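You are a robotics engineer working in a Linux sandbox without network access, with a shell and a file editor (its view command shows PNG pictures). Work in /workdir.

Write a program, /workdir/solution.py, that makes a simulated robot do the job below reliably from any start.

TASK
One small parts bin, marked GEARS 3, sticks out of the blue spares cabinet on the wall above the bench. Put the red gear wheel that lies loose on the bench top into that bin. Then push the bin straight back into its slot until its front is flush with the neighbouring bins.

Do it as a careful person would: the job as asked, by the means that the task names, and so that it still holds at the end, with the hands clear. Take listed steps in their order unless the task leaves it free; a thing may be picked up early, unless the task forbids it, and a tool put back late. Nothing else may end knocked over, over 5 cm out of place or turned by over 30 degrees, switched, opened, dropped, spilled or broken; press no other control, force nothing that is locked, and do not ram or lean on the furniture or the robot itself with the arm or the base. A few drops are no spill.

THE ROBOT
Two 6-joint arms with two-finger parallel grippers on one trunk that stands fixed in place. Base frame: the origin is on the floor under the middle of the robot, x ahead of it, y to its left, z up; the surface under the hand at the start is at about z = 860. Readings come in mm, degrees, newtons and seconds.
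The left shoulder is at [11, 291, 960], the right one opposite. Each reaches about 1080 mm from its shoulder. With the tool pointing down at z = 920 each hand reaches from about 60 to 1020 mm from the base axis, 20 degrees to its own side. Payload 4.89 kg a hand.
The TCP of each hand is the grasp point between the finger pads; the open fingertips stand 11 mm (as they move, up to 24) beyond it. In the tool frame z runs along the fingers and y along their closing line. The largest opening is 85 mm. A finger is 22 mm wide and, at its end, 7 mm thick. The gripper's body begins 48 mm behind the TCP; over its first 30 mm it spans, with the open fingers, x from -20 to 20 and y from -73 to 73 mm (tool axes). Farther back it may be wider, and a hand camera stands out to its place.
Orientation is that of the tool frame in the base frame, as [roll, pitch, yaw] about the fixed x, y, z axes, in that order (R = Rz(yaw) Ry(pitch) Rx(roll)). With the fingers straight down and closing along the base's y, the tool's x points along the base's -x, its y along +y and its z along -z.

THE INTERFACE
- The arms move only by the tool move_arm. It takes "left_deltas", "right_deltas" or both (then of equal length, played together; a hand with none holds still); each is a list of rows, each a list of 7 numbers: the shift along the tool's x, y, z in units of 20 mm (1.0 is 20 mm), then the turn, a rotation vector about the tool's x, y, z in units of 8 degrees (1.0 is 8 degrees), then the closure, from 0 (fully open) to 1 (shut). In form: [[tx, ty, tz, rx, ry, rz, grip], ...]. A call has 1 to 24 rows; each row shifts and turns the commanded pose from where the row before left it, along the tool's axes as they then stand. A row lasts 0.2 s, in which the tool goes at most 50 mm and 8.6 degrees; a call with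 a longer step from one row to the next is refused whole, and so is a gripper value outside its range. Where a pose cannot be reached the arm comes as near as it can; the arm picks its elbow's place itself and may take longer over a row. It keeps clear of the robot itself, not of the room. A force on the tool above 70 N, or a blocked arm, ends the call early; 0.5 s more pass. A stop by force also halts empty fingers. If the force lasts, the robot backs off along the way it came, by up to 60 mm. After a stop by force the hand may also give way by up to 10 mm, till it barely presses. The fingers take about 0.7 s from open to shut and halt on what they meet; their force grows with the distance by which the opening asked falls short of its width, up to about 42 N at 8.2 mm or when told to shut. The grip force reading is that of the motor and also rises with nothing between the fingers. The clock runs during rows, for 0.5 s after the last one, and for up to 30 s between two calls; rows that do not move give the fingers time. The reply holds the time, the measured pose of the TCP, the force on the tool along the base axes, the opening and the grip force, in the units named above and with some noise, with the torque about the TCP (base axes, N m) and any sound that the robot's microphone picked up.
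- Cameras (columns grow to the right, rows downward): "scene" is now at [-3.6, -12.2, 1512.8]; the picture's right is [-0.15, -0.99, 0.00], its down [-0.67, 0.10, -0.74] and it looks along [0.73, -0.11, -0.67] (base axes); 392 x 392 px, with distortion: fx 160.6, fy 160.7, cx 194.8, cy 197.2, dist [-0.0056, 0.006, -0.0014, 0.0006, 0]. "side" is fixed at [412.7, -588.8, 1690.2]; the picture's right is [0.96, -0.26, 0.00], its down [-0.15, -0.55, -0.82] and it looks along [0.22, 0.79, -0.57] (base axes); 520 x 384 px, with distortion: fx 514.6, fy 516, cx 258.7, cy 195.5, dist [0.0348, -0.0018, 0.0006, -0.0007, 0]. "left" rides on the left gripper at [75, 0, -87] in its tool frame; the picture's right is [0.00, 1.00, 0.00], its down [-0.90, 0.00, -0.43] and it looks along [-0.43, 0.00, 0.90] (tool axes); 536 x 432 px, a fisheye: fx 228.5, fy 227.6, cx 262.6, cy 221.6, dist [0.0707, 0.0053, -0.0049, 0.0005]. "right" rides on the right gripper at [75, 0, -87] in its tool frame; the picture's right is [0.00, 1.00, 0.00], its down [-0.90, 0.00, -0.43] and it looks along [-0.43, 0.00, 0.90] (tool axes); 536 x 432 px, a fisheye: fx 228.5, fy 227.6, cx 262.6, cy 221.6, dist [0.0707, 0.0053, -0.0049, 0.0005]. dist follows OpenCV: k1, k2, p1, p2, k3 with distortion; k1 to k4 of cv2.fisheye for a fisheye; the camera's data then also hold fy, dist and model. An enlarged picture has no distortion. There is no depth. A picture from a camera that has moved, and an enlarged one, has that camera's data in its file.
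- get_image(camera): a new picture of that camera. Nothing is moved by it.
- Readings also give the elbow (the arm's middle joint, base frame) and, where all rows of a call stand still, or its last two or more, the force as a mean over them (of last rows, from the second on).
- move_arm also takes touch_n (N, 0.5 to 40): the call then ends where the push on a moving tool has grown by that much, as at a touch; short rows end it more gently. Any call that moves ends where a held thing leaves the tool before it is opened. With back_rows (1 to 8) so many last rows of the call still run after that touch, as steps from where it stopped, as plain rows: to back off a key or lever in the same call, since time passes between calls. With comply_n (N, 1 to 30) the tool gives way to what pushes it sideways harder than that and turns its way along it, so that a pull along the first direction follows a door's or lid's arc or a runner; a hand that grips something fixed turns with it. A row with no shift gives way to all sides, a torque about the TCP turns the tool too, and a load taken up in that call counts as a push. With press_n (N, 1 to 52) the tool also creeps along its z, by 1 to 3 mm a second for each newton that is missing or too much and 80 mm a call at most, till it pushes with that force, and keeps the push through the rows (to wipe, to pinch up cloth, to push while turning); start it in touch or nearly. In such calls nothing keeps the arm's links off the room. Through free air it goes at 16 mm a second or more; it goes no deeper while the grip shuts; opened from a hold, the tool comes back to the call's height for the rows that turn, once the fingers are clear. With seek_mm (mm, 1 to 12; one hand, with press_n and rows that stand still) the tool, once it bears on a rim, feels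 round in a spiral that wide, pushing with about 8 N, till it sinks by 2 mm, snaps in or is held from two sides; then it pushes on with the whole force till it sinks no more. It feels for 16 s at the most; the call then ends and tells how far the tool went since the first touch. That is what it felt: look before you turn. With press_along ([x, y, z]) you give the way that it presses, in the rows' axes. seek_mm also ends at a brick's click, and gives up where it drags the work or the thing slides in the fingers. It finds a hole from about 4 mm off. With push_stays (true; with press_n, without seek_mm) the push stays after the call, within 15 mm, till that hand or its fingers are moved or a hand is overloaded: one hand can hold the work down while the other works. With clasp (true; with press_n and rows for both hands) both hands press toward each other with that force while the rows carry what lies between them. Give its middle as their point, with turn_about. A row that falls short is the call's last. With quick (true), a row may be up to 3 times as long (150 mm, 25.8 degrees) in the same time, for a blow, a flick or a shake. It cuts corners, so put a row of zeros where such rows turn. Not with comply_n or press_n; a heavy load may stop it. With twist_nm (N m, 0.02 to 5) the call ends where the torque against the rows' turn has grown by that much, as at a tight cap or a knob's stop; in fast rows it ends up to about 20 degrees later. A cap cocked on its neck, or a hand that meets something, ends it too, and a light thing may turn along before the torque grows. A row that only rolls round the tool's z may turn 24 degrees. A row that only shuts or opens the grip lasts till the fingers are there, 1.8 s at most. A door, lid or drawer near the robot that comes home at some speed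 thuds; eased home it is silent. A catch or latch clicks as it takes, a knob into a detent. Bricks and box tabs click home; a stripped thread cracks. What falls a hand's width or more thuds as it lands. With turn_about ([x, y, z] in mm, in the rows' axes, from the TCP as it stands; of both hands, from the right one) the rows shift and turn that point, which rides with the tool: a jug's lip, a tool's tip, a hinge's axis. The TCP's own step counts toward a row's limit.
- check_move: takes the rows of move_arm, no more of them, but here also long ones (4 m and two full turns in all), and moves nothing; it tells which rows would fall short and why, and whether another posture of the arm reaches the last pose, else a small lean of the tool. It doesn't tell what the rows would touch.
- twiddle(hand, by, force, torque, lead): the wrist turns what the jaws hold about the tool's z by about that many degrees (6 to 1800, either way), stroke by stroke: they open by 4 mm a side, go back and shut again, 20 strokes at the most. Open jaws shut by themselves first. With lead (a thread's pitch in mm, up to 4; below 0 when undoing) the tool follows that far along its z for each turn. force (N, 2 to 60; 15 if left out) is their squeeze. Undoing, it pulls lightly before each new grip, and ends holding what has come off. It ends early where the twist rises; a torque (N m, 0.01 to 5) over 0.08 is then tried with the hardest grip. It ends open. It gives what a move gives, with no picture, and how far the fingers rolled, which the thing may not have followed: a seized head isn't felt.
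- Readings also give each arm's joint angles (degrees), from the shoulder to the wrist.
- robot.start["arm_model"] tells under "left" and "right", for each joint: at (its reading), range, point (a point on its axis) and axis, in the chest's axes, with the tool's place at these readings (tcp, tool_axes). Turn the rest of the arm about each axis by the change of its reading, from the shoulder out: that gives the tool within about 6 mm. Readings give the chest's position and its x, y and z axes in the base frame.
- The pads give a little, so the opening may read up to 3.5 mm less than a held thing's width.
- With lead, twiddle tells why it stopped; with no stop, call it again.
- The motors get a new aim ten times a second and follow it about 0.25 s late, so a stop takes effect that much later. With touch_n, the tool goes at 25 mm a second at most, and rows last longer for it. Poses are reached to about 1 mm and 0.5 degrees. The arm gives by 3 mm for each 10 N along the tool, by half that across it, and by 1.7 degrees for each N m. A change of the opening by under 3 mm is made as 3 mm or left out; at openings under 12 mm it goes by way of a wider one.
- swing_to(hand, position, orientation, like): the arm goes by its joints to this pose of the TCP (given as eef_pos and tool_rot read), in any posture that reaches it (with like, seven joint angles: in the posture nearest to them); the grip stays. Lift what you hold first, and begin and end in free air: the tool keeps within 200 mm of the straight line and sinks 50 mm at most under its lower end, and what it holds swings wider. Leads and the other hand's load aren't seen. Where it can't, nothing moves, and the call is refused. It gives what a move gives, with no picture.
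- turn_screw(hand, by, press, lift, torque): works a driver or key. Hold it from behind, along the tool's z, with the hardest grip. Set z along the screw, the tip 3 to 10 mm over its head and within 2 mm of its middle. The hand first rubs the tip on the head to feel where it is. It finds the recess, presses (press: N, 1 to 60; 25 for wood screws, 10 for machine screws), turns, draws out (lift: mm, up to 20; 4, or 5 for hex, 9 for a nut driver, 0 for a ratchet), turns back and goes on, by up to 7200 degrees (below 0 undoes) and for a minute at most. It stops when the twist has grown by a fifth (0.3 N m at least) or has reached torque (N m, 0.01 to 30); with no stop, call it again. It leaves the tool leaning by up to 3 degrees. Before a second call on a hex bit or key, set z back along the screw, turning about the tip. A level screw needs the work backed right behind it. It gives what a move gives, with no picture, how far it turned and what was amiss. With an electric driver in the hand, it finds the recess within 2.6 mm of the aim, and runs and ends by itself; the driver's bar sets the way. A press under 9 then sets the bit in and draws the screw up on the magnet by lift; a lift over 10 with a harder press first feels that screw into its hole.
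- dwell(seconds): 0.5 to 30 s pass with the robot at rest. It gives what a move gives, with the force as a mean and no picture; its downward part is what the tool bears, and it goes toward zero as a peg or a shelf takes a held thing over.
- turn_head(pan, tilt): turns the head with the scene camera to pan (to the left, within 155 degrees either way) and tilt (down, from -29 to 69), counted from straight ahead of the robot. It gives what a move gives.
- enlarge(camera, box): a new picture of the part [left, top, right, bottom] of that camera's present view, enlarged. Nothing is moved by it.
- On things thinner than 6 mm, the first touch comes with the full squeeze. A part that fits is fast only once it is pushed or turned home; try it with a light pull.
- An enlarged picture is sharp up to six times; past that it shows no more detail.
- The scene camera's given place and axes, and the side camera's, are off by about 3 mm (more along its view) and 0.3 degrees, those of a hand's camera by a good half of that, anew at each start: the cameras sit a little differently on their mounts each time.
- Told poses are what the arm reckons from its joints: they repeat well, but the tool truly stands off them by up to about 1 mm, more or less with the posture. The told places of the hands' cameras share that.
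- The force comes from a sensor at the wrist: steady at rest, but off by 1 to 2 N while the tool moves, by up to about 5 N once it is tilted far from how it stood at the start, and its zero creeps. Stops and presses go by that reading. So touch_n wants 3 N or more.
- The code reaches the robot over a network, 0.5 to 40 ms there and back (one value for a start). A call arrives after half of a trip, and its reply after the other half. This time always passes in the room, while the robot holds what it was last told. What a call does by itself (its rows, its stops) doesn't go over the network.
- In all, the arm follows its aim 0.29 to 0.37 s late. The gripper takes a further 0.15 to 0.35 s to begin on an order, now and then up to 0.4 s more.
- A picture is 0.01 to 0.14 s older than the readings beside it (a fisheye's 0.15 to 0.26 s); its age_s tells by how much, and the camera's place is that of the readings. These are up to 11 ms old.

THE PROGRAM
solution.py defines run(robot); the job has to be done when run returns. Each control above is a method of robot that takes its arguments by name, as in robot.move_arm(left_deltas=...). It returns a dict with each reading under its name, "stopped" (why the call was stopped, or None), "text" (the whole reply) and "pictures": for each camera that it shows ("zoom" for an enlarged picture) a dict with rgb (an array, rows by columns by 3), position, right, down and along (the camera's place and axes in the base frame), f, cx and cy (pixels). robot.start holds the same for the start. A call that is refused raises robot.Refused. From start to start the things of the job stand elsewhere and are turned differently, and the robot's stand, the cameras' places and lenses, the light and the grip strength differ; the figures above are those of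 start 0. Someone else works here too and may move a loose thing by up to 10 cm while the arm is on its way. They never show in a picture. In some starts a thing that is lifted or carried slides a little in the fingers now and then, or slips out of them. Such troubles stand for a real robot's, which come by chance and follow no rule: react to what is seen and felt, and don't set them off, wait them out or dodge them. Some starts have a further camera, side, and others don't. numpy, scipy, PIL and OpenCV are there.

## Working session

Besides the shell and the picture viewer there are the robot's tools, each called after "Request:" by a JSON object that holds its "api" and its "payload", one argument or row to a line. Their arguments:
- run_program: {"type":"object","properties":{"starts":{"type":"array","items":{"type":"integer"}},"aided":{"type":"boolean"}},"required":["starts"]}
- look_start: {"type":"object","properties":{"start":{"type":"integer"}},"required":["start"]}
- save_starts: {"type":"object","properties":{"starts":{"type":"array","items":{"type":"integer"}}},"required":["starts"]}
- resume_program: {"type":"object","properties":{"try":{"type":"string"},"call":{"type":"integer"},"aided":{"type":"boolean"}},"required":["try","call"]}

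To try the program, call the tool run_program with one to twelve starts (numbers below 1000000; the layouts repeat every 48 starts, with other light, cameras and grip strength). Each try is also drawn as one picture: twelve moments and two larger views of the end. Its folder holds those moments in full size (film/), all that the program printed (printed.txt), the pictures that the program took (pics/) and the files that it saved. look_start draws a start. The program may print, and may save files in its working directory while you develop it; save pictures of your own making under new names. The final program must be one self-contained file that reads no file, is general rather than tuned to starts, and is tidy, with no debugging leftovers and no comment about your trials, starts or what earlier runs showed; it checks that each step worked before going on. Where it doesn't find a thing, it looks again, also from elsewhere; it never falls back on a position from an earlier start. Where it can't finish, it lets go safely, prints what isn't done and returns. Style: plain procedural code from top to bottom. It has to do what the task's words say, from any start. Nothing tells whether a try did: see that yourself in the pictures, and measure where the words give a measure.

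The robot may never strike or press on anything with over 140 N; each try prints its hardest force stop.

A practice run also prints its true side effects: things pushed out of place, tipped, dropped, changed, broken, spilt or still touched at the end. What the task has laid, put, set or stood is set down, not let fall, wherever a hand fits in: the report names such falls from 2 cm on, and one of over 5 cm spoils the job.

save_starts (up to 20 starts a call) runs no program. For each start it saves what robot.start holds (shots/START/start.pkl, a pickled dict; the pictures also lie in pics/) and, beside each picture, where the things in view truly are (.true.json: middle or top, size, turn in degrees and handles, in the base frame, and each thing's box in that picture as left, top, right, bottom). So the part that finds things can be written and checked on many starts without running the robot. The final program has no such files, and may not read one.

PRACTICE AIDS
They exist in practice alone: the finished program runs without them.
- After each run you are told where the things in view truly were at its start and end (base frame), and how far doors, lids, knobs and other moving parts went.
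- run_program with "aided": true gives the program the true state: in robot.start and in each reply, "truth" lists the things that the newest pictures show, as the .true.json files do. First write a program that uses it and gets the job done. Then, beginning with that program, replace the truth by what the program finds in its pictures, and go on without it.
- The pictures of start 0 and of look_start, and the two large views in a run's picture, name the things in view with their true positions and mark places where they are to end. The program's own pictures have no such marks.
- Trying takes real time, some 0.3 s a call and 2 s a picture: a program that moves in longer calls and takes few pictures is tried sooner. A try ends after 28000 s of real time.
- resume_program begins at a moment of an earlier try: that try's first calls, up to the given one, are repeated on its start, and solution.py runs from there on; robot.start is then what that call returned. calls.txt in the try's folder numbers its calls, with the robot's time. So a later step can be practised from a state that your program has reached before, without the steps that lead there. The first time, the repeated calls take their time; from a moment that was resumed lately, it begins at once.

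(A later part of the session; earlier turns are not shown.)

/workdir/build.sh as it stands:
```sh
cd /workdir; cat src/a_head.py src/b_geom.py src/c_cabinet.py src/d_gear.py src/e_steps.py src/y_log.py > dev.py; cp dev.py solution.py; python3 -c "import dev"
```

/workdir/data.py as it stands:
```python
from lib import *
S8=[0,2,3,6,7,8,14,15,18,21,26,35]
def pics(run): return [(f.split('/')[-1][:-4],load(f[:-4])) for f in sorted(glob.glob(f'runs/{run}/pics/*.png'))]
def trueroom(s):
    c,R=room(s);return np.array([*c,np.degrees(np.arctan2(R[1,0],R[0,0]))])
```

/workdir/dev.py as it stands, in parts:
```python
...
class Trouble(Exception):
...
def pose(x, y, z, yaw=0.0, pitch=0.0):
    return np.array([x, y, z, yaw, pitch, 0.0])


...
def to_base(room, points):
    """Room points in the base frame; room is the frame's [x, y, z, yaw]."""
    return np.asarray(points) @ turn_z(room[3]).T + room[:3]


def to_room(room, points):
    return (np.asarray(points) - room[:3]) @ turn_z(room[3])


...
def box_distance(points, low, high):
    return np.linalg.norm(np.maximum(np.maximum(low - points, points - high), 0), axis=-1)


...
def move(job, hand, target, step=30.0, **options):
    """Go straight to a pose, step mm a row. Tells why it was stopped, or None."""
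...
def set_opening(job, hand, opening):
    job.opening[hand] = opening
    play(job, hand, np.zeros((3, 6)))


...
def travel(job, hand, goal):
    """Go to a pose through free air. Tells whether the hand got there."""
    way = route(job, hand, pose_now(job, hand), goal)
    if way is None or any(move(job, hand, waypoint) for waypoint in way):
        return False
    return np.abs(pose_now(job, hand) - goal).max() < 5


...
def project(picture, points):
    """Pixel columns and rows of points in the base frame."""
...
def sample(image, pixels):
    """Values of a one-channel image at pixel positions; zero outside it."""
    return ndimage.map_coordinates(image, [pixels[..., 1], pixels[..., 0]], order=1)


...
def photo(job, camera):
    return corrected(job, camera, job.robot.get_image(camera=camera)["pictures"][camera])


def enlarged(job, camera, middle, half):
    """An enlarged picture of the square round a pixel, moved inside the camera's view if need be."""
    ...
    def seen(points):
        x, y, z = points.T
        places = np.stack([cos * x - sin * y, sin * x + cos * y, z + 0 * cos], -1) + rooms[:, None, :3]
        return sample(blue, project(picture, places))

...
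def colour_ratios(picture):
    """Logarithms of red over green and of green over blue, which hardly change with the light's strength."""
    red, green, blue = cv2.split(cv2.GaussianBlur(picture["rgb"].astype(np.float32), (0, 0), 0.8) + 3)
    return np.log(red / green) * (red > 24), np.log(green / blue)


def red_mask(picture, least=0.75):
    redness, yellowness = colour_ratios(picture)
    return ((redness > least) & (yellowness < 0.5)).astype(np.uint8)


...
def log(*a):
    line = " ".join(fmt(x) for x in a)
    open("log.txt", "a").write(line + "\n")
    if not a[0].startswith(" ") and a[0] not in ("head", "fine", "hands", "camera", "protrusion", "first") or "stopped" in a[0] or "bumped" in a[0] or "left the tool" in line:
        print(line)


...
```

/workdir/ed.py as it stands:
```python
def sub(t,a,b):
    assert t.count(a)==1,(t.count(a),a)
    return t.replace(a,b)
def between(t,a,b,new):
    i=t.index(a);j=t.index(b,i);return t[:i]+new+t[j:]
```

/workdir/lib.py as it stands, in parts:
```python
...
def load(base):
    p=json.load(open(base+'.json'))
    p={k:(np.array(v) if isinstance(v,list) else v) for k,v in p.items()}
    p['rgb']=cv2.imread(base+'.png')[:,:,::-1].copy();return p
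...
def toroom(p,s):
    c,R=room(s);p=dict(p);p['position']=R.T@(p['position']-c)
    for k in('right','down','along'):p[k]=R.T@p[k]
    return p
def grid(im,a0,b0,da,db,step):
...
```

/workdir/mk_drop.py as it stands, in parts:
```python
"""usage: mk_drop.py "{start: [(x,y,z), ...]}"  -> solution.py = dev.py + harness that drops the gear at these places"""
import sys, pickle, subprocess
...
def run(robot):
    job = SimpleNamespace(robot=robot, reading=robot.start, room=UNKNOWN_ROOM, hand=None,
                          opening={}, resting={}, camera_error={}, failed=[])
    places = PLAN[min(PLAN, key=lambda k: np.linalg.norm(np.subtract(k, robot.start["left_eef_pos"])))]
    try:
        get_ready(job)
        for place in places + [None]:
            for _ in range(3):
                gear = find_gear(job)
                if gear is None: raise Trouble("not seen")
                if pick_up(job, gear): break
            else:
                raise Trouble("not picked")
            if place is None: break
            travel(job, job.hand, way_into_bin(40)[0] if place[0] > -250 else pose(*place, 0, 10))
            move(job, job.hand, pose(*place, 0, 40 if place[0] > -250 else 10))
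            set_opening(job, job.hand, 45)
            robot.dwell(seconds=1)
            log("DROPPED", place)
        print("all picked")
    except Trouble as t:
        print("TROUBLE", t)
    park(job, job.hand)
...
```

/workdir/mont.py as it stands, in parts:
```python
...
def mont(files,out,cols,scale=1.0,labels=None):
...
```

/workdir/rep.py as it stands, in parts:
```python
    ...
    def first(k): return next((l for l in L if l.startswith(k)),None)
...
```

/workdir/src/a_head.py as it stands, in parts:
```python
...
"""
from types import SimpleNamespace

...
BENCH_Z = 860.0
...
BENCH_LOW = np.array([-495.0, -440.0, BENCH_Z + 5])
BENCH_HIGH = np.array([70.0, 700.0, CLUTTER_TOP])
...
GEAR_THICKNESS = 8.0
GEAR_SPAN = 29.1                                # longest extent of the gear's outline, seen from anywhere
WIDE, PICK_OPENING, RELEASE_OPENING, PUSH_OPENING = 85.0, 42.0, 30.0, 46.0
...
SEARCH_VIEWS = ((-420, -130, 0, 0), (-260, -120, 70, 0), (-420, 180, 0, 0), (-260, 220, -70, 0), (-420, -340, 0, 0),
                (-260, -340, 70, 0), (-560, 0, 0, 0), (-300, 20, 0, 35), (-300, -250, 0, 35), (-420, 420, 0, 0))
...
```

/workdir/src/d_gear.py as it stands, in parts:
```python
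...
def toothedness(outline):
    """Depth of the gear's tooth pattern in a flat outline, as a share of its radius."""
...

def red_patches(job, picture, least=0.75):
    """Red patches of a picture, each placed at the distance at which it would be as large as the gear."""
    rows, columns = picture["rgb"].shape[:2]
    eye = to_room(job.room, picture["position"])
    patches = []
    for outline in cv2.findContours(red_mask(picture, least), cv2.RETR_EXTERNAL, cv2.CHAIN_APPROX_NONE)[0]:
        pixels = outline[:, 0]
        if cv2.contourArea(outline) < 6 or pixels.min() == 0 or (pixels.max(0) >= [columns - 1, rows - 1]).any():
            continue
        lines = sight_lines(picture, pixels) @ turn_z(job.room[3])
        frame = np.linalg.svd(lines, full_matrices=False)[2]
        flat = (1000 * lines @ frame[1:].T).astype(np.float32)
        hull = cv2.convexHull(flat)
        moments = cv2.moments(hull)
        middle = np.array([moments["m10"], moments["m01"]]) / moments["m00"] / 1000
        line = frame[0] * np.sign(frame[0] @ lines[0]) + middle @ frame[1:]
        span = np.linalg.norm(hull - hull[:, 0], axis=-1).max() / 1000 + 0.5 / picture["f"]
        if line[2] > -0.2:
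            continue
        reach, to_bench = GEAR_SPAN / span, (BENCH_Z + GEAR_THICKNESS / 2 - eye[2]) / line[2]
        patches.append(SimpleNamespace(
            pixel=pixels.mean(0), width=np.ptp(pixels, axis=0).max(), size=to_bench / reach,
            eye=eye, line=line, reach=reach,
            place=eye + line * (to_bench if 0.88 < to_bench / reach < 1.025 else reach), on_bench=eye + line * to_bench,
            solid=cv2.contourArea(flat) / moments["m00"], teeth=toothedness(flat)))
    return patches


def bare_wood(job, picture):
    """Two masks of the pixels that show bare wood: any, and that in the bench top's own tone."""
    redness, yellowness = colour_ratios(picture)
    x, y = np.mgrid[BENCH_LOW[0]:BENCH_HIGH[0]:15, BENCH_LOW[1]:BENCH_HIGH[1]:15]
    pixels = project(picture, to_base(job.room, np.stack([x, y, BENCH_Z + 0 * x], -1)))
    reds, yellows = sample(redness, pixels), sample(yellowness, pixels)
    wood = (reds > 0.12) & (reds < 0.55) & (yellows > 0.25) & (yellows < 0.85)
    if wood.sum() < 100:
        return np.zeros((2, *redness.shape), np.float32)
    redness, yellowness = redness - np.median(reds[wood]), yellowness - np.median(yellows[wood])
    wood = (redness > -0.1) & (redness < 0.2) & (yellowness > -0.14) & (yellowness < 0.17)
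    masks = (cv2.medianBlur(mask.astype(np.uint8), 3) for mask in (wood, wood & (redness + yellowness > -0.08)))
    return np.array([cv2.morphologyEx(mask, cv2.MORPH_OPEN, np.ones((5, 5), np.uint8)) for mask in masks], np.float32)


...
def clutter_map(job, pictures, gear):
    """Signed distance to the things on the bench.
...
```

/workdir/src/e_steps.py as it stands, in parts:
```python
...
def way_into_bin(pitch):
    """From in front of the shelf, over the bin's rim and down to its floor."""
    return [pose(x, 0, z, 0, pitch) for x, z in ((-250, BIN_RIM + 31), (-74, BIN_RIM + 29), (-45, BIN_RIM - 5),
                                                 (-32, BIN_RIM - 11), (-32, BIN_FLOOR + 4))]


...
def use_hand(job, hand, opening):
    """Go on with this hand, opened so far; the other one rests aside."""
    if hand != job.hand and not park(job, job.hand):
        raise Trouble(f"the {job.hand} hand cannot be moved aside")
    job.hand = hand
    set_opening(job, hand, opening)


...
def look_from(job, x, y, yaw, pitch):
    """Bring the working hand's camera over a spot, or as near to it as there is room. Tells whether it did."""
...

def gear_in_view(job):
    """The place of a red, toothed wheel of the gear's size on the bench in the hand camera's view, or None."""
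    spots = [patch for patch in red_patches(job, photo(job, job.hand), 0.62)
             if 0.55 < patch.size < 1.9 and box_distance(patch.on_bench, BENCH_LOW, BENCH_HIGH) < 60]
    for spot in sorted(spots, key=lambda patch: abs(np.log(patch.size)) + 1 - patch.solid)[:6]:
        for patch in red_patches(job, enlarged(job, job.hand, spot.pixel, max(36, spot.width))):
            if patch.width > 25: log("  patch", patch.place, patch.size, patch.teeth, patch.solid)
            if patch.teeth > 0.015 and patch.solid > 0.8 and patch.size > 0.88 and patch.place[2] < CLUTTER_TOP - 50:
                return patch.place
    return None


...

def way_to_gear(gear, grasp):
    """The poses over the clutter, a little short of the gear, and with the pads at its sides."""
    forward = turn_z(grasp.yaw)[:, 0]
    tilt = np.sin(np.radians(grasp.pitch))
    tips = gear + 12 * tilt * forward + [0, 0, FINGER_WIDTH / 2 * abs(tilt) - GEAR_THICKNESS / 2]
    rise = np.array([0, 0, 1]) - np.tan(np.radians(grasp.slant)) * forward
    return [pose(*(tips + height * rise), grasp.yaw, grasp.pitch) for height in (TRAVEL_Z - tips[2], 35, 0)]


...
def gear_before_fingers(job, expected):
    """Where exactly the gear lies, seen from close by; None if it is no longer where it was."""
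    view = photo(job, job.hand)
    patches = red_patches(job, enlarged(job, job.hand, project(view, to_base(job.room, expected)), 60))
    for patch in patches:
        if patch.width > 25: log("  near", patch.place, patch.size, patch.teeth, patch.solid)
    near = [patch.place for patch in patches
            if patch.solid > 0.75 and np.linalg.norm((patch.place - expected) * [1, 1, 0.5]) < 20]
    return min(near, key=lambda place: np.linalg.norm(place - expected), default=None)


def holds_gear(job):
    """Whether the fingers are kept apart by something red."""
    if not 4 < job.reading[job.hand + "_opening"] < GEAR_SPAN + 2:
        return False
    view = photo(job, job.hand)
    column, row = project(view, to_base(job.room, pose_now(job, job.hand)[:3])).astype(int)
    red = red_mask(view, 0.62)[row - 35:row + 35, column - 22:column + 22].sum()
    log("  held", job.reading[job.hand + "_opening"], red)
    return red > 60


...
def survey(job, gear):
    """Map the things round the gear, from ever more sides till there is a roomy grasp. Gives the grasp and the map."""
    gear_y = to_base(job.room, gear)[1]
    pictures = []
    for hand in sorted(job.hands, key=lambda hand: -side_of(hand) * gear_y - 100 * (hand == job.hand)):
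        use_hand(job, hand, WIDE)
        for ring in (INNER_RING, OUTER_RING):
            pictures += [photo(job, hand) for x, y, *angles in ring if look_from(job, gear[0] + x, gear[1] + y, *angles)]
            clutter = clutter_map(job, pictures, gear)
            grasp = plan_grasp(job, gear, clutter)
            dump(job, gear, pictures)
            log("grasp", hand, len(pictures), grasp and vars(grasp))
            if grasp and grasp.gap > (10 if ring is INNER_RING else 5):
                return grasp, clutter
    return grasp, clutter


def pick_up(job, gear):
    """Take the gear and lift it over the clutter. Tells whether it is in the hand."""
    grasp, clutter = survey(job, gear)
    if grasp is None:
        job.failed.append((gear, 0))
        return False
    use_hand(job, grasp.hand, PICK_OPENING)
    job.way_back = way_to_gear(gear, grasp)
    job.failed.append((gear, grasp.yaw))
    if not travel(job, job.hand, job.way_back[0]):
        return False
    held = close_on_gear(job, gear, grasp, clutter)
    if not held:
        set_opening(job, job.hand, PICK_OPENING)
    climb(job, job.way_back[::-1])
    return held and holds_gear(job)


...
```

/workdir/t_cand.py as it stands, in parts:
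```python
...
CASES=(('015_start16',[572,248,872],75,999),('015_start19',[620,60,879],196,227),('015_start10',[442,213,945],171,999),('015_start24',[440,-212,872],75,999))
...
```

View /workdir/my/cand.png

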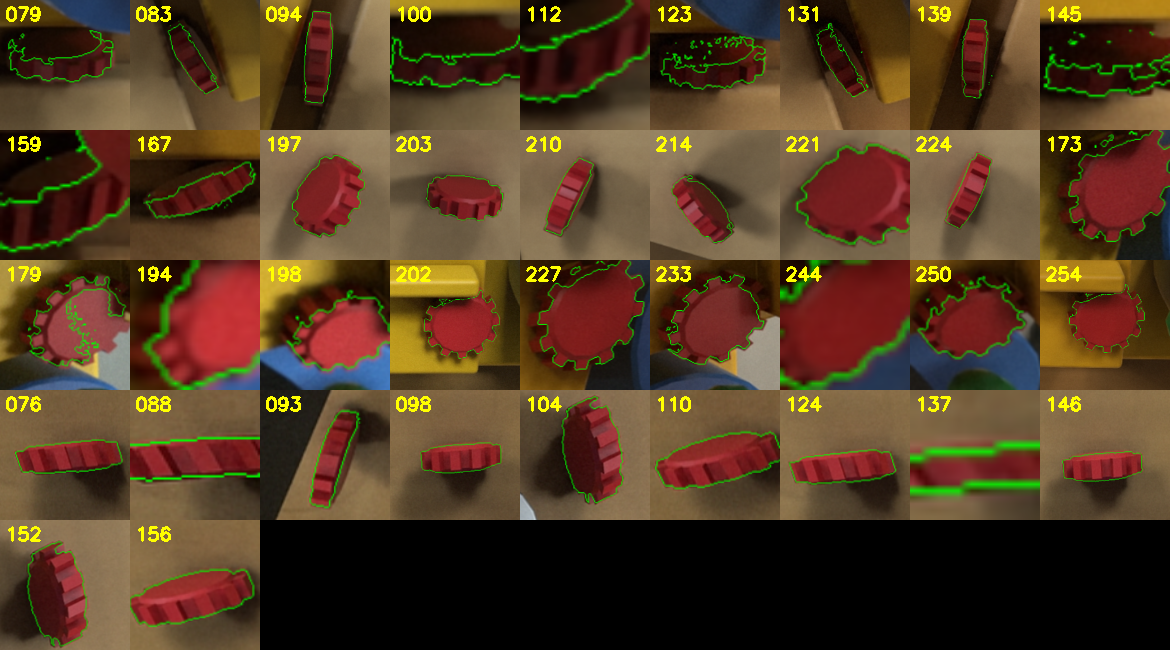

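```bash
cd /workdir && python3 - <<'EOF'
from ed import *
t=open('src/d_gear.py').read()
if 'reach=reach' not in t:
    t=sub(t,"size=to_bench / reach,\n","size=to_bench / reach,\n            eye=eye, line=line, reach=reach,\n")
open('src/d_gear.py','w').write(t)
EOF
sh build.sh; cat > t_tri.py <<'EOF'
from t_cand import *
import itertools
def meet(ps):
    M=[np.eye(3)-np.outer(p.line,p.line) for p in ps]
    return np.linalg.lstsq(sum(M),sum(m@p.eye for m,p in zip(M,ps)),rcond=None)[0]
for run,P,a,b in CASES:
    s=int(run.split('start')[1]);job=SimpleNamespace(room=trueroom(s));g=dev.to_room(job.room,np.array(P,float));print(run,g)
    W=[]
    for name,p in pics(run):
        if not a<=int(name[:3])<b or 'zoom' not in name: continue
        for q in dev.red_patches(job,p):
            if q.solid>0.6 and q.size>0.88 and q.place[2]<1025 and not any(np.linalg.norm(q.eye-w.eye)<60 and np.linalg.norm(q.place-w.place)<20 for w in W): W.append(q)
    while len(W)>1:
        best=[]
        for pair in itertools.combinations(W,2):
            X=meet(pair)
            sup=[w for w in W if np.linalg.norm(np.cross(X-w.eye,w.line))<5 and abs((X-w.eye)@w.line/w.reach-1)<0.07]
            if len(sup)>len(best): best=sup
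        if len(best)<2: break
        X=meet(best);print('  ',len(best),X.round(1),[round(w.solid,2) for w in best],[round(float((X-w.eye)@w.line/w.reach),2) for w in best])
        W=[w for w in W if not any(w is k for k in best)]
EOF
python3 t_tri.py
```

```text
015_start16 [-264.  128.  872.]
   4 [-264.8  128.9  868.3] [0.89, 0.95, 0.93, 0.86] [0.95, 0.97, 1.01, 1.0]
   2 [-174.7  103.1  867.7] [0.74, 0.72] [1.0, 1.0]
015_start19 [-216.   40.  879.]
   6 [-176.5  100.6  874.3] [0.76, 0.74, 0.75, 0.72, 0.76, 0.74] [0.95, 1.05, 1.07, 1.03, 0.94, 0.99]
   6 [-220.1   37.5  887.2] [0.93, 0.94, 0.95, 0.95, 0.92, 0.95] [0.98, 0.99, 0.97, 0.97, 0.98, 0.97]
015_start10 [-444.   43.  945.]
   5 [-445.6   44.3  947.3] [0.87, 0.9, 0.86, 0.84, 0.87] [0.96, 0.96, 0.93, 0.99, 0.96]
   4 [-177.2  103.3  872.8] [0.67, 0.69, 0.73, 0.84] [1.06, 0.98, 1.0, 1.07]
   2 [-165.5  404.6  880.9] [0.79, 0.96] [1.04, 1.02]
015_start24 [-396. -332.  872.]
   7 [-394.9 -330.4  873.2] [0.96, 0.93, 0.92, 0.97, 0.93, 0.95, 0.9] [0.99, 0.99, 0.97, 0.99, 0.98, 1.0, 0.97]
```

```bash
cd /workdir && python3 - <<'EOF'
from ed import *
t=open('src/a_head.py').read()
t=sub(t,"from types import","from itertools import combinations\nfrom types import")
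t=sub(t,"GEAR_SPAN = 29.1 ","LYING_Z = BENCH_Z + GEAR_THICKNESS / 2\nGEAR_SPAN = 29.1 ")
open('src/a_head.py','w').write(t)

t=open('src/d_gear.py').read()
t=sub(t,'''def red_patches(job, picture, least=0.75):
    """Red patches of a picture, each placed at the distance at which it would be as large as the gear."""''',
'''def red_patches(job, picture, least=0.75, height=LYING_Z):
    """The red patches of a picture.

    Each has its line of sight from the eye, the reach along it at which it would be as large as the gear, and the
    place and the size (the gear's is 1) that it would have at the given height.
    """''')
t=between(t,"        reach, to_bench = GEAR_SPAN","def bare_wood",'''        reach, to_height = GEAR_SPAN / span, (height - eye[2]) / line[2]
        patches.append(SimpleNamespace(
            pixel=pixels.mean(0), width=np.ptp(pixels, axis=0).max(), eye=eye, line=line, reach=reach,
            place=eye + to_height * line, size=to_height / reach,
            solid=cv2.contourArea(flat) / moments["m00"], teeth=toothedness(flat)))
    return patches


def agreed_place(patches, slack):
    """The point at which most views, three at least, see a patch of the gear's size within the slack; or None."""
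    def meeting_point(group):
        across = [np.eye(3) - np.outer(patch.line, patch.line) for patch in group]
        return np.linalg.lstsq(sum(across), sum(way @ patch.eye for way, patch in zip(across, group)), rcond=None)[0]

    def one_per_view(point):
        return {tuple(np.round(patch.eye / 50)): patch for patch in patches
                if np.linalg.norm(np.cross(point - patch.eye, patch.line)) < 5
                and abs((point - patch.eye) @ patch.line / patch.reach - 1) < slack}.values()

    most = max((one_per_view(meeting_point(pair)) for pair in combinations(patches, 2)), key=len, default=[])
    return meeting_point(most) if len(most) >= 3 else None


''')
open('src/d_gear.py','w').write(t)

t=open('src/e_steps.py').read()
t=between(t,"def gear_in_view","def way_to_gear",'''def wheels_in_view(job):
    """Solid red things of about the gear's size in the hand camera's view, each enlarged; the likeliest first."""
    spots = [patch for patch in red_patches(job, photo(job, job.hand), 0.62)
             if 0.55 < patch.size < 1.9 and box_distance(patch.place, BENCH_LOW, BENCH_HIGH) < 80]
    for spot in sorted(spots, key=lambda patch: abs(np.log(patch.size)) + 1 - patch.solid)[:6]:
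        for patch in red_patches(job, enlarged(job, job.hand, spot.pixel, max(36, spot.width))):
            if patch.width > 25: log("  patch", patch.place, patch.size, patch.teeth, patch.solid)
            if patch.solid > 0.8 and 0.88 < patch.size < 1.8:
                yield patch


def find_gear(job):
    """Look over the bench from one place after another till the gear is seen. Gives its place, or None.

    It is known by its teeth or, if it stands on its rim and shows none, by having its size from many sides.
    """
    wheels = []
    for hand in sorted(job.hands, key=lambda hand: hand != job.hand):
        use_hand(job, hand, WIDE)
        for view in SEARCH_VIEWS:
            for wheel in wheels_in_view(job) if look_from(job, *view) else ():
                if wheel.teeth > 0.015:
                    log("search", view, wheel.place, wheel.size)
                    return wheel.place if wheel.size < 1.025 else wheel.eye + wheel.reach * wheel.line
                wheels.append(wheel)
        gear = agreed_place(wheels, 0.07)
        log("agreed", len(wheels), gear)
        if gear is not None:
            return gear
    return None


def gear_from_all_sides(job, pictures, gear):
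    """The gear's place, with its height over the bench, from where the lines of sight to it cross."""
    place = agreed_place([patch for picture in pictures for patch in red_patches(job, picture, 0.62)
                          if np.linalg.norm(np.cross(gear - patch.eye, patch.line)) < GEAR_SPAN], 0.25)
    log("  crossed", place)
    if place is None:
        return gear
    return place if place[2] > LYING_Z + 4.5 else np.array([*place[:2], LYING_Z])


''')
t=between(t,"    patches = red_patches(job, enlarged(job, job.hand, project(view, to_base(job.room, expected)), 60))","def holds_gear",
'''    close_up = enlarged(job, job.hand, project(view, to_base(job.room, expected)), 60)
    for patch in red_patches(job, close_up, height=expected[2]):
        if patch.width > 25: log("  near", patch.place, patch.size, patch.teeth, patch.solid)
        if patch.solid > 0.7 and abs(patch.size - 1) < 0.15 and np.linalg.norm(patch.place - expected) < 20:
            return patch.place
    return None


''')
t=sub(t,'''    """Map the things round the gear, from ever more sides till there is a roomy grasp. Gives the grasp and the map."""''',
'''    """Look at the gear from ever more sides till there is a roomy grasp. Gives (its place, the grasp, the map)."""''')
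t=sub(t,"            clutter = clutter_map(job, pictures, gear)\n","            gear = gear_from_all_sides(job, pictures, gear)\n            clutter = clutter_map(job, pictures, gear)\n")
t=t.replace("return grasp, clutter","return gear, grasp, clutter").replace("    grasp, clutter = survey","    gear, grasp, clutter = survey")
t=sub(t,'log("grasp", hand, len(pictures), grasp','log("grasp", hand, len(pictures), gear, grasp')
open('src/e_steps.py','w').write(t)

t=open('mk_drop.py').read()
t=between(t,"            travel(job, job.hand, way_into_bin","            robot.dwell",'''            x, y, z, pitch = place
            high = pose(x, y, max(z, 1130), 0, pitch)
            if not travel(job, job.hand, high):
                travel(job, job.hand, way_into_bin(40)[0])
                move(job, job.hand, high)
            move(job, job.hand, pose(x, y, z, 0, pitch))
            set_opening(job, job.hand, 34)
            move(job, job.hand, high)
''')
open('mk_drop.py','w').write(t)
EOF
sh build.sh; python3 - <<'EOF'
import os;os.chdir('/workdir')
from data import *
ims=[]
for run,s,n in (('015_start10',10,'171_left'),('015_start10',10,'177_left'),('015_start10',10,'183_left')):
    p=toroom(load(f'runs/{run}/pics/{n}'),s)
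    X,Y=np.meshgrid(np.arange(-20,-600,-1.5),np.arange(260,-420,-1.5),indexing='ij')
    ims.append(grid(sample(p,np.stack([X,Y,0*X+880],-1))[:,:,::-1],260,-20,-1.5,-1.5,100))
mont(ims,'my/over.png',3,1,['a','b','c'])
EOF
```

```text
(no output)
```

View /workdir/my/over.png

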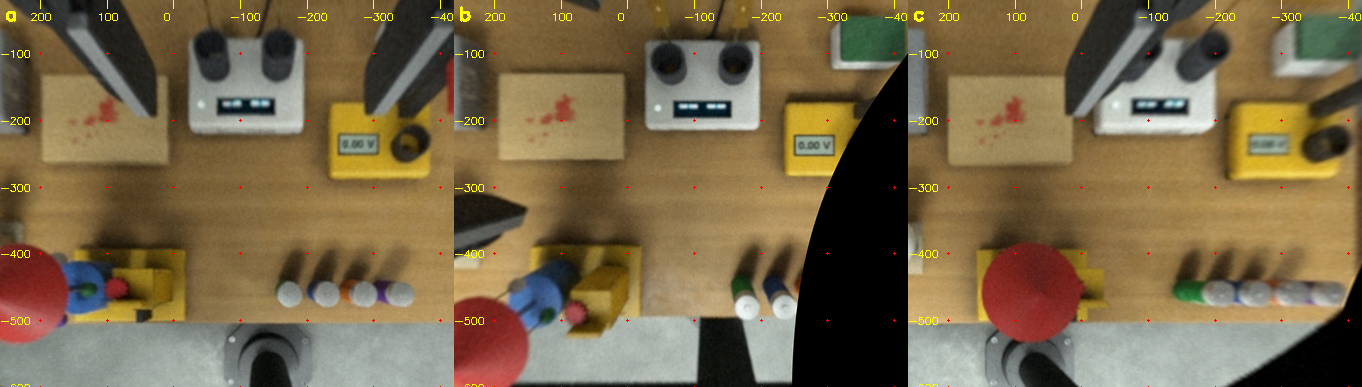

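```bash
cd /workdir && grep -c agreed_place dev.py && python3 mk_drop.py "{16: [(-175,-60,905,0),(-225,-255,905,0)], 19: [(-200,50,1212,40),(-175,-80,1212,40),(-225,-255,905,0)], 10: [(-160,0,1212,40),(-125,0,1211,40),(-395,20,900,0)], 24: [(-390,-330,1140,10),(-205,0,1212,40),(-180,-8,1212,40)]}"
```

```text
3
```

Request:
{"api": "run_program", "payload": {
  "starts": [16,19,10,24]
}}

```text
start 16: the program ran to its end; ended at 405 s after 204 calls; force stops 0; side effects: none; picture: runs/016_start16/film.png
truly, at the start (base frame, mm): gear wheel middle [345.0, -88.0, 864.0], turned 147.0 degrees; gears three drawer inside top [788.0, 120.0, 1139.0], turned -90.0 degrees; gears three drawer middle [806.0, 120.0, 1151.0], slid to 100.0 (shut 0.0, open 110.0); toy carousel top middle [509.0, 230.0, 995.0], turned to -0.0 degrees (shut 0.0, open 360.0)
truly, at the end (base frame, mm): gear wheel middle [658.0, 59.0, 894.0], turned 148.0 degrees; gears three drawer inside top [788.0, 120.0, 1139.0], turned -90.0 degrees; gears three drawer middle [806.0, 120.0, 1151.0], slid to 100.0 (shut 0.0, open 110.0); light bulb middle [450.0, 514.0, 917.0], turned -90.0 degrees; light bulb middle [450.0, 450.0, 917.0], turned -90.0 degrees; toy boat cabin middle [475.0, 605.0, 877.0], turned 0.0 degrees; light bulb middle [450.0, 386.0, 917.0], turned -90.0 degrees; toy boat cabin middle [550.0, 605.0, 877.0], turned 0.0 degrees; bulb stand middle [450.0, 450.0, 875.0], turned -90.0 degrees; cordless glue gun power switch middle [750.0, 718.0, 1046.0], turned to 0.0 degrees (shut 0.0, open 90.0); wooden toy boat middle [530.0, 745.0, 877.0], turned -90.0 degrees; lamp tester test key middle [655.0, 495.0, 909.0], slid to -0.0 (shut 0.0, open 3.0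)
truly, parts that move: gears three drawer slides from 0 (shut) to 110 (open) mm: 100 at the start, 100 to 100 on the way, 100 at the end; toy carousel top turns from 0 (shut) to 360 (open) degrees: -0 at the start, -0 to -0 on the way, -0 at the end; cordless glue gun power switch turns from 0 (shut) to 90 (open) degrees: 0 at the start, 0 to 0 on the way, 0 at the end; lamp tester test key slides from 0 (shut) to 3 (open) mm: -0 at the start, -0 to -0 on the way, -0 at the end; knobs three drawer slides from 0 (shut) to 110 (open) mm: 0 at the start, 0 to 0 on the way, 0 at the end; knobs four drawer slides from 0 (shut) to 110 (open) mm: 0 at the start, 0 to 0 on the way, 0 at the end; motors three drawer slides from 0 (shut) to 110 (open) mm: -0 at the start, -0 to -0 on the way, -0 at the end; motors four drawer slides from 0 (shut) to 110 (open) mm: -0 at the start, -0 to -0 on the way, -0 at the end
search (-420, -130, 0, 0) [-490.8 -207.6 864.0] 1
grasp right 6 [-490.5 -207.3 864.0] right 0 0 0 73 -8
DROPPED (-175, -60, 905, 0)
search (-420, -130, 0, 0) [-156.4 -54.8 864.0] 1.06
grasp left 6 [-176.3 -61.2 894.3] None
grasp left 10 [-176.5 -61.2 894.9] None
grasp right 16 [-177.2 -61.8 894.3] None
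grasp right 20 [-177.1 -62.1 892.8] None
search (-420, -130, 0, 0) [-155.9 -54.8 864.0] 1.06
grasp left 6 [-176.2 -61.1 894.2] None
grasp left 10 [-176.3 -61.1 894.8] None
grasp right 16 [-177.0 -61.6 894.3] None
grasp right 20 [-177.0 -61.9 892.8] None
search (-420, -130, 0, 0) [-156.0 -54.7 864.0] 1.06
grasp left 6 [-176.0 -61.0 894.3] None
grasp left 10 [-176.3 -61.1 894.9] None
grasp right 16 [-177.1 -61.7 894.5] None
grasp right 20 [-177.0 -61.9 893.1] None
TROUBLE not picked

start 19: the program ran to its end; ended at 512 s after 289 calls; force stops 0; side effects: none; picture: runs/016_start19/film.png
truly, at the start (base frame, mm): gear wheel middle [563.0, -158.0, 864.0], turned -37.0 degrees; gears three drawer inside top [788.0, 20.0, 1139.0], turned -90.0 degrees; gears three drawer middle [806.0, 20.0, 1151.0], slid to 100.0 (shut 0.0, open 110.0); toy carousel top middle [450.0, 19.0, 995.0], turned to -0.0 degrees (shut 0.0, open 360.0); toy carousel battery lid middle [444.0, -64.0, 943.0], turned to -0.0 degrees (shut 0.0, open 100.0)
truly, at the end (base frame, mm): gear wheel middle [531.0, 58.0, 864.0], turned 52.0 degrees; gears three drawer inside top [788.0, 20.0, 1139.0], turned -90.0 degrees; gears three drawer middle [806.0, 20.0, 1151.0], slid to 100.0 (shut 0.0, open 110.0); light bulb middle [450.0, 414.0, 917.0], turned -90.0 degrees; wooden toy boat middle [420.0, 645.0, 877.0], turned -90.0 degrees; toy boat cabin middle [475.0, 505.0, 877.0], turned 0.0 degrees; wooden toy boat middle [530.0, 645.0, 877.0], turned -90.0 degrees; cordless glue gun power switch middle [750.0, 618.0, 1046.0], turned to 0.0 degrees (shut 0.0, open 90.0); battery middle [440.0, -411.0, 890.0], turned -74.0 degrees; light bulb middle [450.0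, 350.0, 917.0], turned -90.0 degrees; toy boat cabin middle [550.0, 505.0, 877.0], turned 0.0 degrees; sanding block middle [415.0, 802.0, 875.0], turned 0.0 degrees; battery middle [440.0, -361.0, 890.0], turned -96.0 degrees; battery tester contact slide middle [608.0, -325.0, 984.0], slid to -0.0 (shut 0.0, open 26.0)
truly, parts that move: gears three drawer slides from 0 (shut) to 110 (open) mm: 100 at the start, 100 to 100 on the way, 100 at the end; toy carousel top turns from 0 (shut) to 360 (open) degrees: -0 at the start, -0 to -0 on the way, -0 at the end; toy carousel battery lid turns from 0 (shut) to 100 (open) degrees: -0 at the start, -0 to -0 on the way, -0 at the end; cordless glue gun power switch turns from 0 (shut) to 90 (open) degrees: 0 at the start, 0 to 0 on the way, 0 at the end; battery tester contact slide slides from 0 (shut) to 26 (open) mm: -0 at the start, -0 to -0 on the way, -0 at the end; knobs three drawer slides from 0 (shut) to 110 (open) mm: 0 at the start, 0 to 0 on the way, 0 at the end; motors three drawer slides from 0 (shut) to 110 (open) mm: -0 at the start, -0 to -0 on the way, -0 at the end; knobs two drawer slides from 0 (shut) to 110 (open) mm: 0 at the start, 0 to 0 on the way, 0 at the end
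search (-420, -130, 0, 0) [-273.2 -177.2 864.0] 0.995
grasp right 6 [-273.5 -177.9 864.0] left 60 10 0 13 -13.7
DROPPED (-200, 50, 1212, 40)
search (-260, -120, 70, 0) [-169.4 73.1 864.0] 1.03
grasp left 6 [-172.7 66.4 876.1] left 105 -20 -20 -2.03 -35.4
grasp left 10 [-172.6 66.4 875.2] left -45 20 20 -2.97 -37
grasp right 16 [-172.1 65.9 876.0] right -30 20 20 -2.14 -34.9
grasp right 19 [-172.0 65.9 876.7] right -30 20 20 -1.39 -33.2
DROPPED (-175, -80, 1212, 40)
search (-560, 0, 0, 0) [-178.4 52.1 864.0] 1.05
grasp left 6 [-203.4 48.4 883.5] left 15 10 0 4.29 -20.6
grasp left 10 [-203.3 48.3 883.1] left 0 10 0 4.04 -20.8
grasp right 16 [-202.7 48.1 884.2] right 0 10 0 5.09 -19.3
grasp right 19 [-202.8 48.1 885.1] right 0 10 0 6.03 -18
  climb stopped stopped in row 5 (right hand): the held thing left the tool; the commanded 
search (-260, -120, 70, 0) [-305.1 39.3 864.0] 0.988
grasp left 6 [-307.0 38.6 864.0] left -165 20 0 11 -16.7
search (-260, -120, 70, 0) [-306.5 38.3 864.0] 0.997
grasp left 6 [-307.5 38.6 864.0] right 195 20 0 10.8 -18.2
TROUBLE not picked

start 10: the program ran to its end; ended at 667 s after 355 calls; force stops 0; side effects: spare gear is still touched; spare gear was dropped, not set down; picture: runs/016_start10/film.png
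truly, at the start (base frame, mm): gear wheel middle [524.0, -20.0, 864.0], turned -101.0 degrees; gears three drawer inside top [838.0, 170.0, 1139.0], turned -90.0 degrees; gears three drawer middle [856.0, 170.0, 1151.0], slid to 100.0 (shut 0.0, open 110.0); toy carousel top middle [442.0, 280.0, 995.0], turned to -0.0 degrees (shut 0.0, open 360.0); toy carousel battery lid middle [436.0, 197.0, 943.0], turned to -0.0 degrees (shut 0.0, open 100.0)
truly, at the end (base frame, mm): gear wheel middle [405.0, 600.0, 1231.0], turned -81.0 degrees; gears three drawer inside top [838.0, 170.0, 1139.0], turned -90.0 degrees; gears three drawer middle [856.0, 170.0, 1151.0], slid to 100.0 (shut 0.0, open 110.0); light bulb middle [500.0, 564.0, 917.0], turned -90.0 degrees; light bulb middle [500.0, 500.0, 917.0], turned -90.0 degrees; light bulb middle [500.0, 436.0, 917.0], turned -90.0 degrees; toy boat cabin middle [525.0, 655.0, 877.0], turned 0.0 degrees; toy carousel top middle [438.0, 285.0, 995.0], turned to 9.2 degrees (shut 0.0, open 360.0); bulb stand middle [500.0, 500.0, 875.0], turned -90.0 degrees; toy boat cabin middle [600.0, 655.0, 877.0], turned 0.0 degrees; wooden toy boat middle [470.0, 795.0, 877.0], turned -90.0 degrees
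truly, parts that move: gears three drawer slides from 0 (shut) to 110 (open) mm: 100 at the start, 100 to 100 on the way, 100 at the end; toy carousel top turns from 0 (shut) to 360 (open) degrees: -0 at the start, -0 to 9.2 on the way, 9.2 at the end; toy carousel battery lid turns from 0 (shut) to 100 (open) degrees: -0 at the start, -0 to -0 on the way, -0 at the end; knobs three drawer slides from 0 (shut) to 110 (open) mm: 0 at the start, 0 to 0 on the way, 0 at the end; motors three drawer slides from 0 (shut) to 110 (open) mm: -0 at the start, -0 to -0 on the way, -0 at the end; knobs four drawer slides from 0 (shut) to 110 (open) mm: 0 at the start, 0 to 0 on the way, 0 at the end; knobs two drawer slides from 0 (shut) to 110 (open) mm: 0 at the start, 0 to 0 on the way, 0 at the end; motors four drawer slides from 0 (shut) to 110 (open) mm: -0 at the start, -0 to -0 on the way, -0 at the end
search (-420, -130, 0, 0) [-360.2 -188.9 864.0] 1.01
grasp left 6 [-361.3 -189.2 864.0] left -30 0 0 24.5 -8.85
DROPPED (-160, 0, 1212, 40)
search (-260, -120, 70, 0) [-187.8 -8.0 864.0] 1.01
grasp left 6 [-188.5 -7.4 864.0] left -75 10 10 -4.52 -39.4
grasp left 10 [-188.7 -7.1 864.0] left -75 10 10 -3.34 -36.4
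grasp right 15 [-188.7 -7.9 864.0] left -75 10 10 -1.94 -34.1
grasp right 18 [-188.7 -8.1 864.0] left -75 10 10 -1.33 -32.7
  bumped [-186.9 -7.1 876.4 -74.9 10.1 0.1] stopped in row 8 (left hand): the force on the tool changed by as much as w
search (-260, -120, 70, 0) [-187.8 -8.1 864.0] 1.01
grasp left 6 [-188.9 -7.7 864.0] left 90 -20 -20 -5.39 -43.7
grasp left 10 [-188.9 -7.4 864.0] left 105 -20 0 -2.14 -35.7
grasp right 15 [-188.9 -7.9 864.0] left 105 -20 -20 -1.91 -36.1
grasp right 18 [-188.8 -8.1 864.0] left 105 -20 -20 -1.9 -36.1
search (-260, -120, 70, 0) [-187.6 -8.2 864.0] 1.01
grasp left 6 [-188.9 -7.6 868.6] left -75 10 10 -2.55 -42.5
grasp left 10 [-188.9 -7.2 864.0] left 90 -30 -30 -1.31 -44.6
grasp right 15 [-189.0 -7.9 864.0] left -75 10 10 -1.49 -41.1
grasp right 18 [-188.9 -8.1 864.0] left -75 10 10 -1.47 -41
DROPPED (-125, 0, 1211, 40)
search (-420, -130, 0, 0) [-229.1 -2.8 864.0] 1.02
grasp left 6 [-229.6 -4.4 864.0] left -90 10 0 0.581 -27.8
grasp left 10 [-229.5 -4.7 864.0] left 90 -10 0 2.21 -24.7
grasp right 15 [-229.3 -5.1 864.0] left 90 -10 0 2.26 -25.6
grasp right 18 [-229.3 -5.1 864.0] left 90 -10 0 2.27 -25.6
DROPPED (-395, 20, 900, 0)
search (-420, -130, 0, 0) [-343.5 36.7 864.0] 1.01
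grasp left 6 [-343.9 35.2 864.0] left 0 -20 0 23.6 -11
all picked

start 24: the program ran to its end; ended at 380 s after 224 calls; force stops 0; side effects: spare gear is still touched; spare gear was dropped, not set down; picture: runs/016_start24/film.png
truly, at the start (base frame, mm): gear wheel middle [393.0, -75.0, 864.0], turned -159.0 degrees; gears three drawer inside top [788.0, 120.0, 1139.0], turned -90.0 degrees; gears three drawer middle [806.0, 120.0, 1151.0], slid to 100.0 (shut 0.0, open 110.0); toy carousel top middle [501.0, 230.0, 995.0], turned to -0.0 degrees (shut 0.0, open 360.0)
truly, at the end (base frame, mm): gear wheel middle [396.0, -600.0, 1232.0], turned 179.0 degrees; gears three drawer inside top [788.0, 120.0, 1139.0], turned -90.0 degrees; gears three drawer middle [806.0, 120.0, 1151.0], slid to 100.0 (shut 0.0, open 110.0); light bulb middle [450.0, 514.0, 917.0], turned -90.0 degrees; light bulb middle [450.0, 450.0, 917.0], turned -90.0 degrees; toy boat cabin middle [475.0, 605.0, 877.0], turned 0.0 degrees; light bulb middle [450.0, 386.0, 917.0], turned -90.0 degrees; toy boat cabin middle [550.0, 605.0, 877.0], turned 0.0 degrees; bulb stand middle [450.0, 450.0, 875.0], turned -90.0 degrees; cordless glue gun power switch middle [750.0, 718.0, 1046.0], turned to 0.0 degrees (shut 0.0, open 90.0); wooden toy boat middle [530.0, 745.0, 877.0], turned -90.0 degrees; lamp tester test key middle [655.0, 495.0, 909.0], slid to -0.0 (shut 0.0, open 3.0)
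truly, parts that move: gears three drawer slides from 0 (shut) to 110 (open) mm: 100 at the start, 100 to 100 on the way, 100 at the end; toy carousel top turns from 0 (shut) to 360 (open) degrees: -0 at the start, -0 to -0 on the way, -0 at the end; cordless glue gun power switch turns from 0 (shut) to 90 (open) degrees: 0 at the start, 0 to 0 on the way, 0 at the end; lamp tester test key slides from 0 (shut) to 3 (open) mm: -0 at the start, -0 to -0 on the way, -0 at the end; knobs four drawer slides from 0 (shut) to 110 (open) mm: 0 at the start, 0 to 0 on the way, 0 at the end; knobs three drawer slides from 0 (shut) to 110 (open) mm: 0 at the start, 0 to 0 on the way, 0 at the end; motors four drawer slides from 0 (shut) to 110 (open) mm: -0 at the start, -0 to -0 on the way, -0 at the end; battery charger left contact clip turns from 0 (shut) to 100 (open) degrees: 100 at the start, 100 to 100 on the way, 100 at the end
search (-420, -130, 0, 0) [-444.5 -195.1 864.0] 1
grasp right 6 [-443.9 -195.5 864.0] right 0 0 0 46.3 -8.01
DROPPED (-390, -330, 1140, 10)
search (-420, -130, 0, 0) [-399.8 -347.7 864.0] 1
grasp right 6 [-399.4 -348.8 864.0] right 30 0 0 23.4 -8.96
DROPPED (-205, 0, 1212, 40)
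search (-420, -340, 0, 0) [-164.8 73.7 864.0] 1.06
grasp left 6 [-179.5 44.3 886.5] left 30 10 10 7.26 -16.9
grasp left 10 [-180.0 44.3 888.5] left 30 10 10 9.23 -15
DROPPED (-180, -8, 1212, 40)
search (-420, -340, 0, 0) [-227.9 -31.2 864.0] 1.01
grasp left 6 [-232.6 -36.6 871.1] right -15 10 10 1.18 -26.9
grasp left 10 [-232.9 -36.4 872.5] right -15 10 10 6.99 -18
all picked
```

```bash
cd /workdir && grep -v -e '   view' -e '  patch' -e crossed runs/016_start19/log.txt | tail -32 | cut -c1-110; echo; grep -v -e '   view' -e '  patch' -e crossed -e '^grasp' runs/016_start10/log.txt | sed -n '/DROPPED (-160/,/DROPPED (-395/p' | cut -c1-110; ls runs/016_start19/pics/*.png | tail -24 | xargs -n1 basename | tr '\n' ' '; ls runs/016_start*/*.pkl
```

```text
fine [836.3 19.5 2.8 0.0] 0.159
protrusion 100 0.957
search (-420, -130, 0, 0) [-273.2 -177.2 864.0] 0.995
grasp right 6 [-273.5 -177.9 864.0] left 60 10 0 13 -13.7
  near [-275.2 -179.0 864.0] 0.987 0.0503 0.91
  held 23.6 1410
  held 23.6 1387
DROPPED (-200, 50, 1212, 40)
search (-260, -120, 70, 0) [-169.4 73.1 864.0] 1.03
grasp left 6 [-172.7 66.4 876.1] left 105 -20 -20 -2.03 -35.4
grasp left 10 [-172.6 66.4 875.2] left -45 20 20 -2.97 -37
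grasp right 16 [-172.1 65.9 876.0] right -30 20 20 -2.14 -34.9
grasp right 19 [-172.0 65.9 876.7] right -30 20 20 -1.39 -33.2
  near [-170.5 66.1 876.7] 0.999 0.0368 0.913
  touched at [-167.8 64.8 876.0 -29.9 19.8 -0.0] [-0.5, 0.6, 0.1]
  held 23.9 1241
  held 23.9 1300
DROPPED (-175, -80, 1212, 40)
search (-560, 0, 0, 0) [-178.4 52.1 864.0] 1.05
grasp left 6 [-203.4 48.4 883.5] left 15 10 0 4.29 -20.6
grasp left 10 [-203.3 48.3 883.1] left 0 10 0 4.04 -20.8
grasp right 16 [-202.7 48.1 884.2] right 0 10 0 5.09 -19.3
grasp right 19 [-202.8 48.1 885.1] right 0 10 0 6.03 -18
  near [-200.9 49.1 885.1] 0.994 0.00983 0.926
  held 23.9 1393
  climb stopped stopped in row 5 (right hand): the held thing left the tool; the commanded 
search (-260, -120, 70, 0) [-305.1 39.3 864.0] 0.988
grasp left 6 [-307.0 38.6 864.0] left -165 20 0 11 -16.7
  near [-302.5 40.0 864.0] 0.963 -0.0297 0.64
search (-260, -120, 70, 0) [-306.5 38.3 864.0] 0.997
grasp left 6 [-307.5 38.6 864.0] right 195 20 0 10.8 -18.2
  near [-303.3 37.8 864.0] 0.957 -0.0587 0.646

DROPPED (-160, 0, 1212, 40)
search (-260, -120, 70, 0) [-187.8 -8.0 864.0] 1.01
  near [-187.7 -8.1 864.0] 1.01 0.0227 0.886
  bumped [-186.9 -7.1 876.4 -74.9 10.1 0.1] stopped in row 8 (left hand): the force on the tool changed by as 
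search (-260, -120, 70, 0) [-187.8 -8.1 864.0] 1.01
  near [-186.4 -8.9 864.0] 1.02 0.109 0.852
  touched at [-185.9 -9.6 871.1 105.0 -19.8 0.0] [-0.1, -1.9, 2.7]
search (-260, -120, 70, 0) [-187.6 -8.2 864.0] 1.01
  near [-187.6 -8.2 864.0] 1.01 0.0153 0.885
  touched at [-187.7 -9.1 860.3 -75.2 10.0 -0.1] [0.0, -1.9, 2.1]
  held 23.7 909
  held 23.7 1248
DROPPED (-125, 0, 1211, 40)
search (-420, -130, 0, 0) [-229.1 -2.8 864.0] 1.02
  near [-228.2 -4.8 864.0] 1.02 0.0952 0.872
  touched at [-227.9 -6.3 860.4 90.2 -9.8 0.0] [-0.3, -1.6, 2.2]
  held 24 1657
  held 24 1432
DROPPED (-395, 20, 900, 0)
266_right.png 267_zoom.png 273_left.png 275_left.png 277_left.png 279_left.png 281_left.png 284_left.png 291_left.png 292_zoom.png 298_left.png 299_zoom.png 300_zoom.png 301_zoom.png 303_left.png 304_zoom.png 307_left.png 310_left.png 312_left.png 314_left.png 316_left.png 318_left.png 325_right.png 326_zoom.png runs/016_start10/survey0.pkl
runs/016_start10/survey1.pkl
runs/016_start10/survey2.pkl
runs/016_start10/survey3.pkl
runs/016_start10/survey4.pkl
runs/016_start10/survey5.pkl
runs/016_start16/survey0.pkl
runs/016_start16/survey1.pkl
runs/016_start16/survey2.pkl
runs/016_start16/survey3.pkl
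runs/016_start19/survey0.pkl
runs/016_start19/survey1.pkl
runs/016_start19/survey2.pkl
runs/016_start19/survey3.pkl
runs/016_start19/survey4.pkl
runs/016_start24/survey0.pkl
runs/016_start24/survey1.pkl
runs/016_start24/survey2.pkl
runs/016_start24/survey3.pkl
```

```bash
cd /workdir && python3 - <<'EOF'
from data import *
import dev
A=[];B=[]
for n in ('292_zoom','326_zoom'):
    p=load('runs/016_start19/pics/'+n)
    im=p['rgb'][:,:,::-1].copy();A.append(im.copy());cv2.drawContours(im,cv2.findContours(dev.red_mask(p),cv2.RETR_EXTERNAL,cv2.CHAIN_APPROX_NONE)[0],-1,(0,255,0),1);A.append(im);B+=[n,n]
    r,y=dev.colour_ratios(p);h,w=r.shape
    print(r[h//2-90:h//2+91:12,w//2].round(2));print(y[h//2-90:h//2+91:12,w//2].round(2));print(p['rgb'][h//2-90:h//2+91:12,w//2,0])
mont(A,'my/near19.png',4,0.45,B)
EOF
```

```text
[0.94 0.97 0.88 0.73 0.76 0.79 0.77 0.79 0.77 0.77 0.78 0.74 0.74 0.65
 0.42 0.  ]
[ 0.55  0.45 -0.04 -0.04 -0.07 -0.06 -0.06 -0.07 -0.07 -0.06 -0.06 -0.06
 -0.06 -0.02  0.68  0.5 ]
[ 29  52  98 130 155 156 154 155 155 158 157 160 161 130  33  20]
[0.   1.27 1.48 0.74 1.2  0.73 0.71 0.72 0.72 0.71 0.71 0.7  0.7  0.56
 0.49 0.38]
[ 0.53  0.34  0.35 -0.1  -0.02 -0.11 -0.11 -0.11 -0.11 -0.11 -0.11 -0.11
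 -0.11  0.64  0.71  0.65]
[ 20  51  50 156  75 158 158 157 154 155 154 154 152  35  32  26]
```

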